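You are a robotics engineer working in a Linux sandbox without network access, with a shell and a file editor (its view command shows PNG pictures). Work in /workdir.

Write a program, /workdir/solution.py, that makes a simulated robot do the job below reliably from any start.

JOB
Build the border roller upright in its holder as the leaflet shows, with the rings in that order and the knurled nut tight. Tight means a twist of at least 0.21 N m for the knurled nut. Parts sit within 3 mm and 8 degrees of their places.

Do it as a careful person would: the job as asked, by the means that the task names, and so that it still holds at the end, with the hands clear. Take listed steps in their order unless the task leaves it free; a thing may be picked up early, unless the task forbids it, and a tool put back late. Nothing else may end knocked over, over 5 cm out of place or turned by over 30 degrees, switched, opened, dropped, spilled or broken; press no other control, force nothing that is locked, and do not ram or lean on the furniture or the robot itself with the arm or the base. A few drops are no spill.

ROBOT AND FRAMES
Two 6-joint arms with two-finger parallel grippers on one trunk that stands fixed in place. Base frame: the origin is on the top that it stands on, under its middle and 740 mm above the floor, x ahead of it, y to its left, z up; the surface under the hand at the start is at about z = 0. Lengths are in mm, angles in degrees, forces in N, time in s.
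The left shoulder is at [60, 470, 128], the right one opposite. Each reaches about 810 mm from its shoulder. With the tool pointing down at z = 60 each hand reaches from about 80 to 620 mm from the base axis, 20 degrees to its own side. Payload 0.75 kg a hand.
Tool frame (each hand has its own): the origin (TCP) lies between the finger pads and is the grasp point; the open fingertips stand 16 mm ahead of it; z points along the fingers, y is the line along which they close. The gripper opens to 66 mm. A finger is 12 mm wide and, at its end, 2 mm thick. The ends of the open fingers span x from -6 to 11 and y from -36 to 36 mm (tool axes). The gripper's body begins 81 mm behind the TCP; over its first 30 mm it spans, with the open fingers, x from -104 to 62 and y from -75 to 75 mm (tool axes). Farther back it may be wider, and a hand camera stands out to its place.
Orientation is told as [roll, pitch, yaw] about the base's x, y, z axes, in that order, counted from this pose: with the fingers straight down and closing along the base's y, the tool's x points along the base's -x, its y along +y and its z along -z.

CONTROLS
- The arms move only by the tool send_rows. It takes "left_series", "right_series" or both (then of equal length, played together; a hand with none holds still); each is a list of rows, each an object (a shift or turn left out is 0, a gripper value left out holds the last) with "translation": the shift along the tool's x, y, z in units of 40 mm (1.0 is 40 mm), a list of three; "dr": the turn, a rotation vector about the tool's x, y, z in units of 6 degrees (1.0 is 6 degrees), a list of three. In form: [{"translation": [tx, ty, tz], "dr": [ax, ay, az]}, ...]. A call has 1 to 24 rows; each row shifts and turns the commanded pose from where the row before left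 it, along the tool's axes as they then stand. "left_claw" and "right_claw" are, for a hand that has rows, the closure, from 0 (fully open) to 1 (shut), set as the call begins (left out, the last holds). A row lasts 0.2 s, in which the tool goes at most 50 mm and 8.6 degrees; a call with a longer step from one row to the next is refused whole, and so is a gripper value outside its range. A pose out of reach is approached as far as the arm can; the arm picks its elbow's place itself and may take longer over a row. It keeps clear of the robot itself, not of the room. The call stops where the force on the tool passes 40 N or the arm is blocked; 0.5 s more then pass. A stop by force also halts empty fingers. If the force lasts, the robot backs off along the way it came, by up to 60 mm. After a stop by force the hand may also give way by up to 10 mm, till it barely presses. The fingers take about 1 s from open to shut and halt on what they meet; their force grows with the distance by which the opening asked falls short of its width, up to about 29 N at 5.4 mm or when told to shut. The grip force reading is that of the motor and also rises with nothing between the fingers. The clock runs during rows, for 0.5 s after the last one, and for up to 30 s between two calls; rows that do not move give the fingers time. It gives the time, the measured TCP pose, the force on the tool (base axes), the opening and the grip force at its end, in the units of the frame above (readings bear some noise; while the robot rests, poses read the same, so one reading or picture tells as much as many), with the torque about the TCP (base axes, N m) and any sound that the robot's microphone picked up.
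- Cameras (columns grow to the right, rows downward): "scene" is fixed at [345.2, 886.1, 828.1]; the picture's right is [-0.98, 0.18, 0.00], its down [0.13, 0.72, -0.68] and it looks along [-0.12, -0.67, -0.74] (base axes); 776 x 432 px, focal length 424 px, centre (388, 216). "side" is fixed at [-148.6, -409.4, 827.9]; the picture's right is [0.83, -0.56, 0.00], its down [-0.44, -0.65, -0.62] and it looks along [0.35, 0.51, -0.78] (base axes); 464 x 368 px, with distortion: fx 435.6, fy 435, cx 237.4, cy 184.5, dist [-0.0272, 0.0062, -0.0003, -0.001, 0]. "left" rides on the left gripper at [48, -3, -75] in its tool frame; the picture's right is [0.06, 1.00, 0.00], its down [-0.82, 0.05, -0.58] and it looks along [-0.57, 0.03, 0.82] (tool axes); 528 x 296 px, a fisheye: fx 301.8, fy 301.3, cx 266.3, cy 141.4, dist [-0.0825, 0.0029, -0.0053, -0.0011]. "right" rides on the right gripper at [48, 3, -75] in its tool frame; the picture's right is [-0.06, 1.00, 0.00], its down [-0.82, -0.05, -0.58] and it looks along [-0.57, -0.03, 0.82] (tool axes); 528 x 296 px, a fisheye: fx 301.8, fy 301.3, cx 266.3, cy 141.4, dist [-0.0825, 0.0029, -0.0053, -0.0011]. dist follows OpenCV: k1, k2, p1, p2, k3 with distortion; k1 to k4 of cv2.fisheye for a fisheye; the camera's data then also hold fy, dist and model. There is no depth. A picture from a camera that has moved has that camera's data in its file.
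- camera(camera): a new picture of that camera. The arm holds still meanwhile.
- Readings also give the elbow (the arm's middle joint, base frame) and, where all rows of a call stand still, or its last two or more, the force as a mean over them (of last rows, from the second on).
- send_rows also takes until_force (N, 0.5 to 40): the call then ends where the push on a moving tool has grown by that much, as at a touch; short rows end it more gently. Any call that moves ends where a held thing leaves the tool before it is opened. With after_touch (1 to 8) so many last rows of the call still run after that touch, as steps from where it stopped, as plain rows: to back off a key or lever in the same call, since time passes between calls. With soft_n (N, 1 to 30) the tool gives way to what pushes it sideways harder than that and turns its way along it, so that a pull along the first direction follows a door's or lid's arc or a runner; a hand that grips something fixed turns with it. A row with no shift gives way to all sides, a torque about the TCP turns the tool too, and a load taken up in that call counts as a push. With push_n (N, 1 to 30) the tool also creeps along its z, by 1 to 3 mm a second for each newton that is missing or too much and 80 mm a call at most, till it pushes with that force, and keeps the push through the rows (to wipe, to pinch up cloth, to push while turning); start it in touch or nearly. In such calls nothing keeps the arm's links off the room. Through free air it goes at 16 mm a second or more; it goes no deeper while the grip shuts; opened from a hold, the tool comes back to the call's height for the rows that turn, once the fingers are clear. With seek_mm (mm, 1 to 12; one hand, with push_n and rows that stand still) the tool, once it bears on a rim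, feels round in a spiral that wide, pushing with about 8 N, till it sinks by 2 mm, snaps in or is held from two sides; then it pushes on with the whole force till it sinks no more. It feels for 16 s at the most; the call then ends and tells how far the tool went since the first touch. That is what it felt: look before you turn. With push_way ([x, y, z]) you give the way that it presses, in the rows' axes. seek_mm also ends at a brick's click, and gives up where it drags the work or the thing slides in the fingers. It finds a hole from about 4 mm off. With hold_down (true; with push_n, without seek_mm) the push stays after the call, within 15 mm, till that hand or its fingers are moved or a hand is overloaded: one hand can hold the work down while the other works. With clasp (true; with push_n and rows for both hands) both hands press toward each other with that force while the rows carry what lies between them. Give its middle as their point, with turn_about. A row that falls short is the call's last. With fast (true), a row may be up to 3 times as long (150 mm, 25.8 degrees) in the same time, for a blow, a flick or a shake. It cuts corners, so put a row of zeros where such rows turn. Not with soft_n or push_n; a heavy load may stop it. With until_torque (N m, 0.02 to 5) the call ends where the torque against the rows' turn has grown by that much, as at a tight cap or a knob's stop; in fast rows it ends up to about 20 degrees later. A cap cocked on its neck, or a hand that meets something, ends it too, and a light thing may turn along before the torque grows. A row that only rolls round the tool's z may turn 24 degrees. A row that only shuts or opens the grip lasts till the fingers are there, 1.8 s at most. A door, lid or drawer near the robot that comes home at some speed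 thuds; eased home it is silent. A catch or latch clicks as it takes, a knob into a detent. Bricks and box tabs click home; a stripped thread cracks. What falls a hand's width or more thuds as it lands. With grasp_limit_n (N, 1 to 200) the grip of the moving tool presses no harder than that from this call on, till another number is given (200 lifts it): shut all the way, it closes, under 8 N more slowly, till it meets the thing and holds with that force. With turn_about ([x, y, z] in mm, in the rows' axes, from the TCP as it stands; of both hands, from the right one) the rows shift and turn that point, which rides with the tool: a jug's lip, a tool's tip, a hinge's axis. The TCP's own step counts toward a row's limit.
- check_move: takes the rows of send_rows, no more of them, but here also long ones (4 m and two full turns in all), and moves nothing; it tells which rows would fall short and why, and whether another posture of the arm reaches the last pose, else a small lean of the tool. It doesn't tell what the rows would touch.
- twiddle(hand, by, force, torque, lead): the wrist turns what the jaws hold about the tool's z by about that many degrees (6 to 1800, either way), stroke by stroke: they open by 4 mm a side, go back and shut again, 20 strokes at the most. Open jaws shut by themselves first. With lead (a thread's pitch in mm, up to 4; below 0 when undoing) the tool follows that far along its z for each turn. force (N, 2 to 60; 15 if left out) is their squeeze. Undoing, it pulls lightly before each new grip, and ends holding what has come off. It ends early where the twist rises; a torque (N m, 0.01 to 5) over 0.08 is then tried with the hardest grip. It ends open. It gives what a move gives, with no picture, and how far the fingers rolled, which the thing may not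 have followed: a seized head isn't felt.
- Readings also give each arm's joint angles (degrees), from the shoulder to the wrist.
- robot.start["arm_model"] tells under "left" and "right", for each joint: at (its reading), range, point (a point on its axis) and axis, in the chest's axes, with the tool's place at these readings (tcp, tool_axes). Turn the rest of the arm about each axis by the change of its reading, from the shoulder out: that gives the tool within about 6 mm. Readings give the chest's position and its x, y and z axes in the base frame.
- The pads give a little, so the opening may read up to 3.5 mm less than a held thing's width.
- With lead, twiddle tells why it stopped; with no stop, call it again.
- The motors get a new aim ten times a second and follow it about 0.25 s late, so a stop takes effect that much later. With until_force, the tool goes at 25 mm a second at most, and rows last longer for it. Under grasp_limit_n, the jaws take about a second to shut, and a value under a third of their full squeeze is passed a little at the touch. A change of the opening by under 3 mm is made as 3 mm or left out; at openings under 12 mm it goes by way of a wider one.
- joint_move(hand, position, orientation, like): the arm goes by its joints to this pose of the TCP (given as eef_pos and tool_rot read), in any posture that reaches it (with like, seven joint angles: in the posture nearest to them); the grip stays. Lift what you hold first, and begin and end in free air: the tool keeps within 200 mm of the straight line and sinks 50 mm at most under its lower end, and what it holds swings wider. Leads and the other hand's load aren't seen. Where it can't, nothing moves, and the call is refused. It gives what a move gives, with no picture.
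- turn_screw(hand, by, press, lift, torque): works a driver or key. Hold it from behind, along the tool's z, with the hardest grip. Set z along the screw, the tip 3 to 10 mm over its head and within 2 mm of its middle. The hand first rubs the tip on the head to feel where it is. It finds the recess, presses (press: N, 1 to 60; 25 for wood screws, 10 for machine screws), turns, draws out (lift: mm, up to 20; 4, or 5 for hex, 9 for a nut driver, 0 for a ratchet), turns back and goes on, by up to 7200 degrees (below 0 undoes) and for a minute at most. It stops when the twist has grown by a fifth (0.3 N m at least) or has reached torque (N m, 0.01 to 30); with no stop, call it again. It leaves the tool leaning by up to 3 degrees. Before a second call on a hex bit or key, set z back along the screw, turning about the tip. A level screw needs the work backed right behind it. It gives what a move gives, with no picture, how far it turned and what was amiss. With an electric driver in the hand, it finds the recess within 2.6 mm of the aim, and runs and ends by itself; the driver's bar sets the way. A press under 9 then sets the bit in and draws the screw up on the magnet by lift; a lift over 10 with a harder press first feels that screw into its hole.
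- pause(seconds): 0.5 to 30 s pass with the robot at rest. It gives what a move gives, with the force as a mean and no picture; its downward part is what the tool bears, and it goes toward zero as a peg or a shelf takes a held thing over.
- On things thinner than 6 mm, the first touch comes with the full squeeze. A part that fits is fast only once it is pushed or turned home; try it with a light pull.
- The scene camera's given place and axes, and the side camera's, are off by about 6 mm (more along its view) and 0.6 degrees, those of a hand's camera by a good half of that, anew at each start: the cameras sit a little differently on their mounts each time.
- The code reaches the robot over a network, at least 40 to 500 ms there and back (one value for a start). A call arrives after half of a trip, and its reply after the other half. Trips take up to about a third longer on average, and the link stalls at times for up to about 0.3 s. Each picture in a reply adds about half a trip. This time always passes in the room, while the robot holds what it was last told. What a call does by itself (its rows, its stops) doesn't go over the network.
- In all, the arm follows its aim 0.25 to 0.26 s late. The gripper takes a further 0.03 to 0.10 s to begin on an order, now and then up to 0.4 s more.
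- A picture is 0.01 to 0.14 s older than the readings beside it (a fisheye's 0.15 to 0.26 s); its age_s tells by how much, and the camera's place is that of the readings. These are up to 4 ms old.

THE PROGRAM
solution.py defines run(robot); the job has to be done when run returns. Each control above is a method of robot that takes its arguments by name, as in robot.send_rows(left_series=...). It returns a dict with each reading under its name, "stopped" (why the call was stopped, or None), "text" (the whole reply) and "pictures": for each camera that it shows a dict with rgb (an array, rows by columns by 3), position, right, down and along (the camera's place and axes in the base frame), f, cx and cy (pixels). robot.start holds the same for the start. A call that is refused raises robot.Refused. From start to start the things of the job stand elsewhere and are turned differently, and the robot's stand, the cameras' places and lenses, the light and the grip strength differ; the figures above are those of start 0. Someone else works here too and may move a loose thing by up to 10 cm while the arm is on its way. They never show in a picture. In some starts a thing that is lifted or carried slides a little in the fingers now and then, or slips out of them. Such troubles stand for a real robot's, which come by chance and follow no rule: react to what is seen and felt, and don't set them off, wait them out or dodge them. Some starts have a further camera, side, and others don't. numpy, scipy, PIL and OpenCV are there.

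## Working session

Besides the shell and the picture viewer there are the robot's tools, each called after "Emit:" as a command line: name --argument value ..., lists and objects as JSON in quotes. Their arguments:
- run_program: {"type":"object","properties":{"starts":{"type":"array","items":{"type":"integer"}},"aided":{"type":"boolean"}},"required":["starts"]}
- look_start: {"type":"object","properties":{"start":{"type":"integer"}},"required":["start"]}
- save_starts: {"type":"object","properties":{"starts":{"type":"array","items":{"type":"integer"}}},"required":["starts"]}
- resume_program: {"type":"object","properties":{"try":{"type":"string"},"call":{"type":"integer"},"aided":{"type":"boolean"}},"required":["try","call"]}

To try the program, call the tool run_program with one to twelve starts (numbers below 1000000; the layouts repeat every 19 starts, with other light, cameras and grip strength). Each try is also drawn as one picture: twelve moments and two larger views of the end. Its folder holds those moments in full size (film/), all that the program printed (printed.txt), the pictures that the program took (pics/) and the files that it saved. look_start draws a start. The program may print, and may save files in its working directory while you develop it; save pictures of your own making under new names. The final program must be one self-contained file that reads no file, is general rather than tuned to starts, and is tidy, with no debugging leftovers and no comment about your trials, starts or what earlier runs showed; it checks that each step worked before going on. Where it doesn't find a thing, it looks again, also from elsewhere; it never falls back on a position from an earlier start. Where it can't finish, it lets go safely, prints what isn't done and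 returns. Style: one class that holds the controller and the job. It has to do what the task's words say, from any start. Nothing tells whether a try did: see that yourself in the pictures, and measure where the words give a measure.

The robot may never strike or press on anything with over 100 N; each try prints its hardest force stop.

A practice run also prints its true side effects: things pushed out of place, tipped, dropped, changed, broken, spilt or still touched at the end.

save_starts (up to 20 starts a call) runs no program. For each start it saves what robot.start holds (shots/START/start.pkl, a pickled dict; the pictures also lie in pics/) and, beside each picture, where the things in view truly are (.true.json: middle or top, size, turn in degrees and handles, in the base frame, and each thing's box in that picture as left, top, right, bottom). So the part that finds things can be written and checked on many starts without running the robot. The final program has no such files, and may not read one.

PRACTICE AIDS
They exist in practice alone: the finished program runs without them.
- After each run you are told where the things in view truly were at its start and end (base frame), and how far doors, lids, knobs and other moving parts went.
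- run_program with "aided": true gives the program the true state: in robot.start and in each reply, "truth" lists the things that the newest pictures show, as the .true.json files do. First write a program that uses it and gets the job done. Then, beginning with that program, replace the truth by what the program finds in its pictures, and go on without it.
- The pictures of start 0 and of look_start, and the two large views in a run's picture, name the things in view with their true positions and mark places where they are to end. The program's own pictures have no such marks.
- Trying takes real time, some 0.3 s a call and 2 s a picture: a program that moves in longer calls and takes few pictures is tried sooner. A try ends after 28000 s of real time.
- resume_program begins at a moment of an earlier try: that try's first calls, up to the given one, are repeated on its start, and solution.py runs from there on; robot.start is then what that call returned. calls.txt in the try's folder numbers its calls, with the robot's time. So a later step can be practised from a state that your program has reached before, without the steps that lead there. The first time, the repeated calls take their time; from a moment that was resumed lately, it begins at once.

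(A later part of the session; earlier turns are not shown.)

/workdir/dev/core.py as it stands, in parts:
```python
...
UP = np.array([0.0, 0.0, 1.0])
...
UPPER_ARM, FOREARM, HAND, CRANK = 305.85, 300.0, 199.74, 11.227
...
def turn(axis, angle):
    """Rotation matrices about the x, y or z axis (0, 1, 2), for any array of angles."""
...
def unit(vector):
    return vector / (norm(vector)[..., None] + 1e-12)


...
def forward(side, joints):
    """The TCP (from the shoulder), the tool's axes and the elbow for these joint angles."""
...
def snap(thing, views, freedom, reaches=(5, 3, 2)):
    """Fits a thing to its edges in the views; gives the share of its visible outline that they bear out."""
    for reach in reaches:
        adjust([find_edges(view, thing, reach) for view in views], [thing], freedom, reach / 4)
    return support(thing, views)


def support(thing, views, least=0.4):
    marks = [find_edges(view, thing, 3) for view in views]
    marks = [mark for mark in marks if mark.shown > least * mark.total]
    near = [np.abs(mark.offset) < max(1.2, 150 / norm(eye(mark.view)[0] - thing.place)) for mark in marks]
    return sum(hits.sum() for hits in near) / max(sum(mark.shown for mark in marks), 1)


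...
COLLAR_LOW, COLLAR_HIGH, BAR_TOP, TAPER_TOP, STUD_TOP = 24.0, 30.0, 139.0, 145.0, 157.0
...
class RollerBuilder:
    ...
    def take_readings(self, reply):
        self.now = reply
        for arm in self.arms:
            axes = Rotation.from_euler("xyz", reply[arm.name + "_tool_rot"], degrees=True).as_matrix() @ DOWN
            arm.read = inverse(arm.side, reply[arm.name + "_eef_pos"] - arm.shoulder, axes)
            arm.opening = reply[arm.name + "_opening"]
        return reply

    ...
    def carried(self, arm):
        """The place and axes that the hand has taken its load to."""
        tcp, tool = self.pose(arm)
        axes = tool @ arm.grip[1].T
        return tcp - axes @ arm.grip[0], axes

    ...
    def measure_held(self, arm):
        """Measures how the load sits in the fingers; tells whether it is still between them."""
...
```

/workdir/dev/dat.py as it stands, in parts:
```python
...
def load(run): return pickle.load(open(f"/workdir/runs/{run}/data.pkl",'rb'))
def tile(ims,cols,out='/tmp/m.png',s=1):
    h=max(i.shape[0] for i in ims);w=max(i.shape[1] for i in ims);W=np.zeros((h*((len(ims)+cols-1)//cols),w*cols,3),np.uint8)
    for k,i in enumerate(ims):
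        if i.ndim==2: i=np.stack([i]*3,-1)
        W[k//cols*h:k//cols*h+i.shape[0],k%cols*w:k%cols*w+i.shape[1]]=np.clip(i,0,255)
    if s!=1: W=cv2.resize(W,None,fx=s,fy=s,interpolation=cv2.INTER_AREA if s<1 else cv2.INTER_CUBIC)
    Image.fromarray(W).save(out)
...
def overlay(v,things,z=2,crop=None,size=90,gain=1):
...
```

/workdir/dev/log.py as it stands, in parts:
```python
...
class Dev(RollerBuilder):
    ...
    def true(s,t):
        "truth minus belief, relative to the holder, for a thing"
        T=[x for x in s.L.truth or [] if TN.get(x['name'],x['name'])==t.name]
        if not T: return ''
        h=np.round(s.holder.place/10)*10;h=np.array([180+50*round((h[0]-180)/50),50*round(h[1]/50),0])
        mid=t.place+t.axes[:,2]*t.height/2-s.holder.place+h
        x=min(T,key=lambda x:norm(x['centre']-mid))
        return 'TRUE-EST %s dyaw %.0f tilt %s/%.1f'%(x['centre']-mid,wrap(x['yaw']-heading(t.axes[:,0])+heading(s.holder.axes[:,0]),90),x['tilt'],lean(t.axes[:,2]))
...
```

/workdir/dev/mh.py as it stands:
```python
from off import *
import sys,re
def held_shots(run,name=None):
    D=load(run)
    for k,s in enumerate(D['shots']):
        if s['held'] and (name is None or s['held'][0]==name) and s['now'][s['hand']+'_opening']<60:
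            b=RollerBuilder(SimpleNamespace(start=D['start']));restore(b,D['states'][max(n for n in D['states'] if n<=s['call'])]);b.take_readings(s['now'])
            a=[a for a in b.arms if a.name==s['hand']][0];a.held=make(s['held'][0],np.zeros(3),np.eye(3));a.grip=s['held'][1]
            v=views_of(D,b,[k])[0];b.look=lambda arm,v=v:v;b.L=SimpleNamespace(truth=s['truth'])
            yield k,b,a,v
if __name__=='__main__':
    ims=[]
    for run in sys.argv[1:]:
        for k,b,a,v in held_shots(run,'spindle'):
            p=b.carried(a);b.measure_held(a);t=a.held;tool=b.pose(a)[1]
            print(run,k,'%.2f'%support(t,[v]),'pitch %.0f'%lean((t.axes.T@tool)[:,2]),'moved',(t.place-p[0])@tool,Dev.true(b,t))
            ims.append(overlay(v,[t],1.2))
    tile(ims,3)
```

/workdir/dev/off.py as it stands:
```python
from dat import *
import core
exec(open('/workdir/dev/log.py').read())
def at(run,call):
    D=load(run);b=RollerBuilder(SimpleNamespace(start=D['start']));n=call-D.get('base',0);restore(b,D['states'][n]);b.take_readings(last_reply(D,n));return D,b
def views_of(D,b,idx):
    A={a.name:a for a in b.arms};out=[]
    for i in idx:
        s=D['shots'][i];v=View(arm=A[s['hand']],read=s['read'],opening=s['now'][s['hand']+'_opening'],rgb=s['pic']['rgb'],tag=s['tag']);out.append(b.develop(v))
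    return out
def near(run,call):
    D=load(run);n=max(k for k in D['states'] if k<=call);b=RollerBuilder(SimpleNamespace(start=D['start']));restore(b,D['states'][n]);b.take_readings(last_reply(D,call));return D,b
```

View /tmp/m.png

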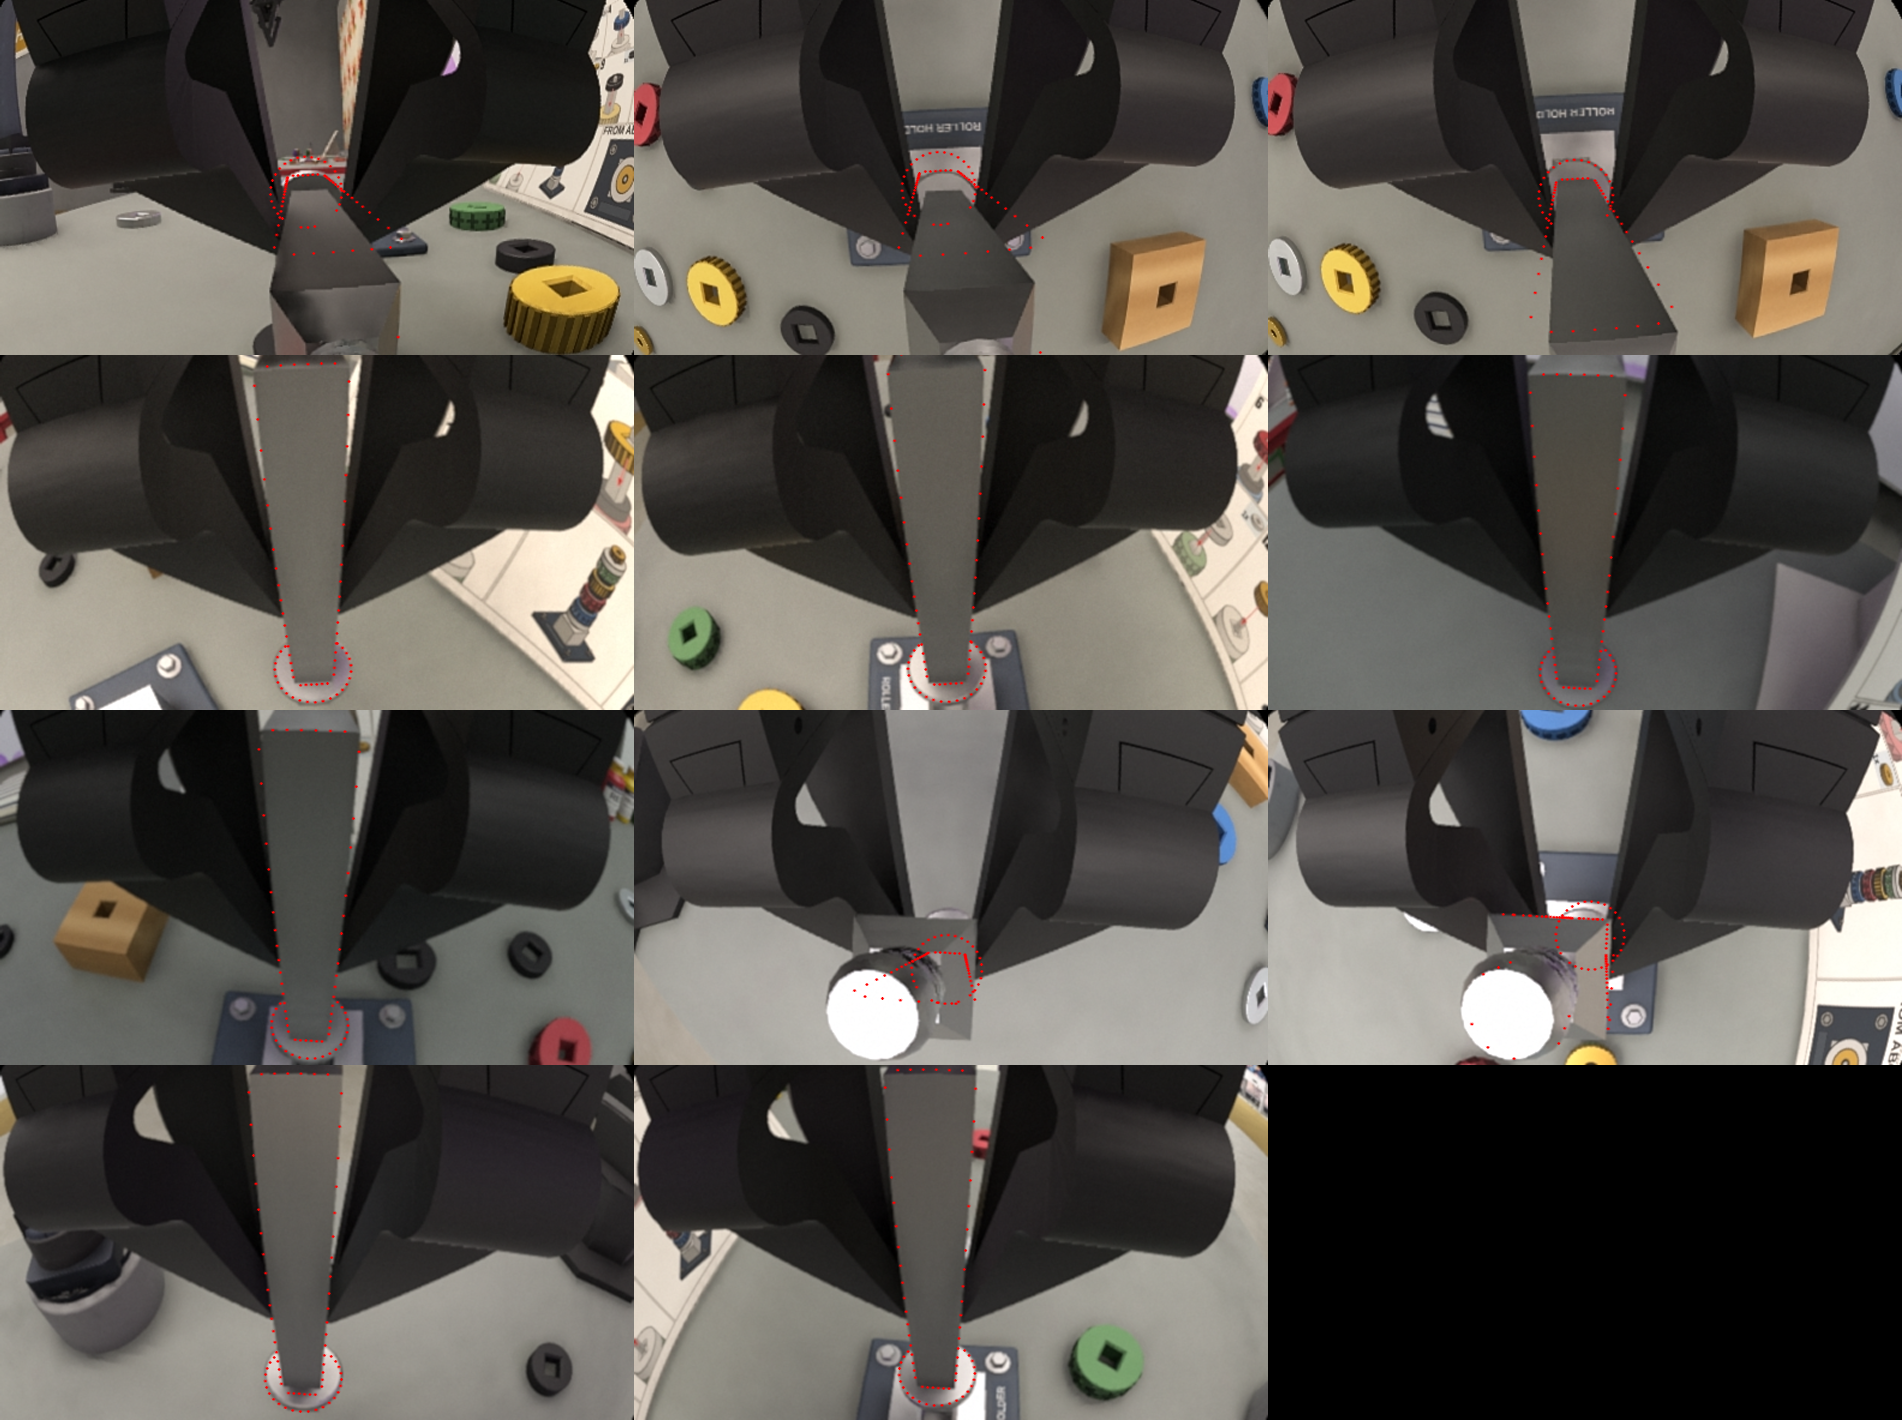

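```bash
cd /workdir/dev; cat > y10.py <<'E'
from off import *
import sys,re
np.set_printoptions(precision=1)
def taus(a,o):
    tcp,ax,el=forward(a.side,a.read);y=turn(2,a.side*a.read[0])[:,1];F=np.array(o[a.name+'_ft_force']);T=np.array(o[a.name+'_torque'])
    return np.array([np.cross(y,(tcp-p)/1000)@F+y@T for p in (0*el,el,tcp-HAND*ax[:,2])])
for run in sys.argv[1:]:
    D=load(run);L=open(f'/workdir/runs/{run}/notes.txt').read();print(run)
    for n in map(int,re.findall(r'\[(\d+)\|\d+\] +hover True',L)):
        _,b=at(run,n);a=[a for a in b.arms if a.held][0]
        if a.held.name=='spindle': continue
        top=b.spindle.place+STUD_TOP*UP;out=[];rad=unit((top-a.shoulder)*[1,1,0]);R=np.stack([rad,np.cross(UP,rad),UP],1)
        for i in (n,n+1):
            o=D['log'][i-1][2]
            if 'left_tool_rot' not in o: o=D['log'][i-2][2]
            b.take_readings(o);out.append('%s tau%s'%((b.carried(a)[0]-top)@R,taus(a,o)))
        print('  ',a.name[0],a.held.name[:6].ljust(6),'el%d'%a.rising[2],' -> '.join(out))
E
python3 y10.py 018_start37 018_start25 017_start21 017_start24
```

```text
018_start37
   l end di el1 [-0.2  0.2  5.4] tau[-0.4 -4.5 -3.5] -> [-1.  -0.8 -9.2] tau[-2.2 -2.2 -0.6]
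   l blue r el1 [-0.3  0.7  6.7] tau[-0.2 -4.5 -3.5] -> [ 0.7  0.6 -8.3] tau[-1.2 -1.4 -0.4]
   l spacer el0 [0.2 0.4 7.6] tau[1.2 4.2 2.8] -> [ 1.   0.6 -8.8] tau[-2.  -2.  -0.6]
   r red ri el0 [-0.1  0.6  6.5] tau[0.5 2.  2. ] -> [ 0.9  0.1 -6.3] tau[-1.5 -5.7 -5.4]
   l spacer el1 [-0.2  0.9  5.4] tau[ 0.6 -2.7 -2.5] -> [ 1.6 -2.  -7. ] tau[-0.5 -4.6 -3.4]
   r yellow el1 [ 0.1 -0.4  5.2] tau[-1.7 -5.7 -5.3] -> [ 0.6  0.5 -8.8] tau[-1.3 -5.5 -5. ]
   r spacer el1 [-0.4  0.1  5. ] tau[-0.4 -3.3 -3.9] -> [-0.7 -0.2 -8.9] tau[-1.2 -5.4 -5.5]
   l green  el1 [0.  0.7 5.6] tau[-0.5 -4.5 -3.4] -> [-0.2 -0.3 -7.6] tau[-2.  -1.8 -0.3]
   l end di el1 [-0.5 -0.4  6.1] tau[ 0.2 -4.  -3. ] -> [-0.4  0.9 -7.9] tau[-1.2 -1.4 -0.4]
   l nut    el0 [-0.1 -0.5  6.2] tau[1.5 4.5 2.9] -> [ 3.5 -2.5 -3.4] tau[-3.5 -3.1 -0.9]
018_start25
   r end di el0 [0.4 0.5 3.6] tau[2.4 4.8 3.3] -> [ 0.4  0.7 -8. ] tau[-0.7 -5.  -4.4]
   l blue r el1 [ 0.  -0.8  4.8] tau[-0.9 -5.2 -4.4] -> [-0.8 -0.5 -9. ] tau[-0.7 -5.  -4.2]
   r spacer el1 [-0.4 -0.4  7.3] tau[-1.2 -5.1 -4.5] -> [ 0.2 -0.9 -8.7] tau[-1.3 -5.2 -4.3]
   r red ri el1 [0.  0.3 5.8] tau[-1.1 -5.2 -4.3] -> [-0.1 -0.5 -8.6] tau[ 0.1 -3.8 -3.5]
   l spacer el1 [ 0.3 -0.7  4.3] tau[-2.  -5.2 -5.5] -> [-0.6 -0.3 -9.8] tau[-0.1 -2.1 -2.5]
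   r yellow el0 [0.5 0.1 4.5] tau[ 1.9  0.  -1. ] -> [-1.3 -0.2 -9.2] tau[-0.9 -5.  -4.3]
   r spacer el0 [0.2 0.3 5.2] tau[2.2 3.9 3.8] -> [-0.5  1.1 -9.1] tau[-1.8 -5.3 -5.3]
   l green  el1 [-0.2  0.1  7.4] tau[ 1.7  0.  -1.1] -> [ 0.5 -0.3 -6.8] tau[-1.3 -5.1 -4.6]
   r end di el1 [-0.3 -0.4  5.6] tau[-2.2 -5.3 -5. ] -> [ 0.5  0.5 -7.9] tau[-1.6 -5.3 -5. ]
   r nut    el0 [-0.7 -0.1  6.8] tau[2.6 3.8 3.6] -> [-0.5 -1.  -5. ] tau[-1.9 -4.8 -4.9]
017_start21
   l end di el1 [-0.7  0.4  5.1] tau[-1.6 -1.7 -0.2] -> [-0.2 -0.4 -9.6] tau[-1.1 -1.2 -0.2]
   l blue r el1 [0.  0.2 6.3] tau[-0.3 -4.2 -2.8] -> [ 0.3 -1.1 -7.6] tau[-0.1 -3.7 -2.5]
   l spacer el1 [0.6 0.5 5.5] tau[-0.5 -4.  -2.6] -> [ 0.8  1.2 -8.9] tau[-1.4 -1.5 -0.1]
   l red ri el0 [ 0.2 -0.1  6. ] tau[0.9 3.2 1.9] -> [ 1.1  0.  -8.8] tau[-1.6 -1.6 -0.1]
   l spacer el1 [0.5 0.  5.6] tau[ 0.1 -4.  -2.9] -> [ 0.1  0.9 -7.8] tau[-1.6 -1.6 -0.2]
   r yellow el0 [0.  0.4 2.8] tau[-2.  -2.4 -1.7] -> [ 0.5 -0.3 -8.2] tau[-1.3 -4.8 -4.8]
   r spacer el1 [-0.4  0.1  4.6] tau[-0.7 -2.9 -3.6] -> [-0.6  0.4 -8.9] tau[-1.6 -5.  -5.1]
   l green  el0 [0.  0.4 5.8] tau[0.2 1.8 1.5] -> [ 1.  -0.4 -7.4] tau[-0.1 -3.8 -2.9]
   r end di el1 [ 0.  -0.5  7.4] tau[-1.2 -4.1 -4.7] -> [ 1.   1.  -6.7] tau[-1.8 -5.1 -5.1]
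   l nut    el1 [-0.7  0.3  6.7] tau[ 1.4  0.3 -0.6] -> [ 2.7 -1.7 -3.9] tau[-4.1 -3.3 -0.3]
017_start24
   l end di el1 [-0.4 -0.1  5. ] tau[-1.3 -0.8 -0.1] -> [ 0.1 -0.1 -8.4] tau[-0.4 -3.9 -3. ]
   l blue r el0 [-0.3  0.7  6.3] tau[-0.5 -0.   0. ] -> [ -0.6  -0.  -10.7] tau[-0.4  0.4  0.5]
   l spacer el0 [-0.3 -0.   7.7] tau[ 2.2  0.9 -0.5] -> [-0.5  0.2 -7.1] tau[-1.8 -1.3  0. ]
   r red ri el0 [-0.8 -0.5  9.2] tau[-0.5  1.2  1.7] -> [ 1.1  0.  -6.3] tau[-0.6 -2.3 -2. ]
   r red ri el1 [-0.   0.9  5.9] tau[-0.2 -3.3 -3.7] -> [ 0.2 -0.9 -7.3] tau[-1.4 -5.6 -4.9]
   l spacer el0 [0.7 0.5 6.2] tau[0.7 3.2 2.3] -> [ -2.3   0.8 -12. ] tau[-0.8 -4.5 -3.2]
   r yellow el1 [0.2 0.  6.4] tau[-1.5 -5.4 -5.2] -> [ 0.  -1.3 -8.8] tau[-0.9 -5.3 -4.9]
   l spacer el1 [-0.   0.6  5. ] tau[-0.  -3.  -2.3] -> [  0.   -0.6 -10.7] tau[-1.4 -1.3 -0.2]
   l green  el1 [-0.5  0.3  4.5] tau[-1.  -1.6 -0.7] -> [ 1.7 -0.1 -6.5] tau[-1.1 -0.3  0.5]
   r end di el1 [-1.7 -0.6  1.9] tau[-1.1 -5.4 -5.3] -> [-1.3  1.  -8.4] tau[-2.3 -6.2 -5.2]
   l nut    el0 [-0.1  0.4  5.9] tau[1.6 4.  2.4] -> [ 0.5  0.6 -5.3] tau[-4.2 -3.6 -0.5]
```

```bash
cd /workdir/dev; cat > y11.py <<'E'
from mh import *
ims=[]
for run in sys.argv[1:]:
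    L=list(held_shots(run,'nut'));k,b,a,v=L[-1]
    b.measure_held(a);t=a.held;d=b.stack[-1];d.place=b.spindle.place*[1,1,0]+143*UP;p=d.place.copy()
    ims.append(overlay(v,[t,d],3,t.place,75))
    s=snap(d,[v],(3,3,0.5,0,0,0),(8,4,2.5))
    print(run,k,'%.2f'%support(t,[v]),t.place-p,Dev.true(b,t),'disc moved',d.place-p,'%.2f'%s)
tile(ims,4)
E
python3 y11.py 018_start{37,25,29,31,32,33,34,35,36} 017_start{21,24,27}
```

```text
018_start37 83 0.92 [ 1.8  2.7 29. ] TRUE-EST [-0.7 -0.7  1. ] dyaw -7 tilt 1/1.0 disc moved [ 1.7  0.7 -0.2] 0.83
018_start25 90 0.96 [-0.7  0.3 28.1] TRUE-EST [-1.  -0.2 -0.1] dyaw -32 tilt 1/2.9 disc moved [ 1.3  0.2 -1.2] 0.75
018_start29 83 1.00 [ 4.2  2.  32.7] TRUE-EST [-0.2  0.   0.3] dyaw 11 tilt 1/0.3 disc moved [ 1.4 -0.   0.5] 0.75
018_start31 93 0.96 [ 0.2 -0.1 31.5] TRUE-EST [1.9 0.1 1.5] dyaw -43 tilt 0/0.4 disc moved [-0.   0.2 -0. ] 0.70
018_start32 83 0.96 [ 2.4  0.3 32.2] TRUE-EST [-0.4 -2.2  1.8] dyaw 11 tilt 1/1.4 disc moved [ 0.9 -0.   0.4] 0.73
018_start33 86 0.96 [ 1.2 -1.4 31.1] TRUE-EST [ 0.8  0.5 -0. ] dyaw -34 tilt 1/0.4 disc moved [ 0.6  0.3 -0.4] 0.68
018_start34 88 0.96 [ 3.5 -1.9 36.7] TRUE-EST [-0.5 -0.3  0.3] dyaw 19 tilt 1/1.3 disc moved [ 0.8 -0.   0.1] 0.75
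018_start35 88 1.00 [ 0.2 -0.4 32. ] TRUE-EST [-1.3  0.4 -0. ] dyaw 2 tilt 1/0.6 disc moved [ 1.1 -0.2  0.3] 0.63
018_start36 86 1.00 [-0.2  0.1 31.4] TRUE-EST [-0.7  0.8 -0.4] dyaw 27 tilt 0/1.8 disc moved [ 0.5 -0.5 -0.4] 0.74
017_start21 105 0.89 [-0.7 -1.5 33.1] TRUE-EST [ 0.7  0.4 -1.1] dyaw -0 tilt 0/0.6 disc moved [ 1.   1.  -0.5] 0.69
017_start24 103 0.96 [-1.4  3.8 29.1] TRUE-EST [ 0.4 -2.   0.9] dyaw -43 tilt 1/1.7 disc moved [ 1.   0.9 -0.1] 0.64
017_start27 109 0.92 [ 0.   1.1 31.2] TRUE-EST [-0.2  0.  -0.2] dyaw 3 tilt 1/1.3 disc moved [ 0.3 -0.1 -0.5] 0.65
```

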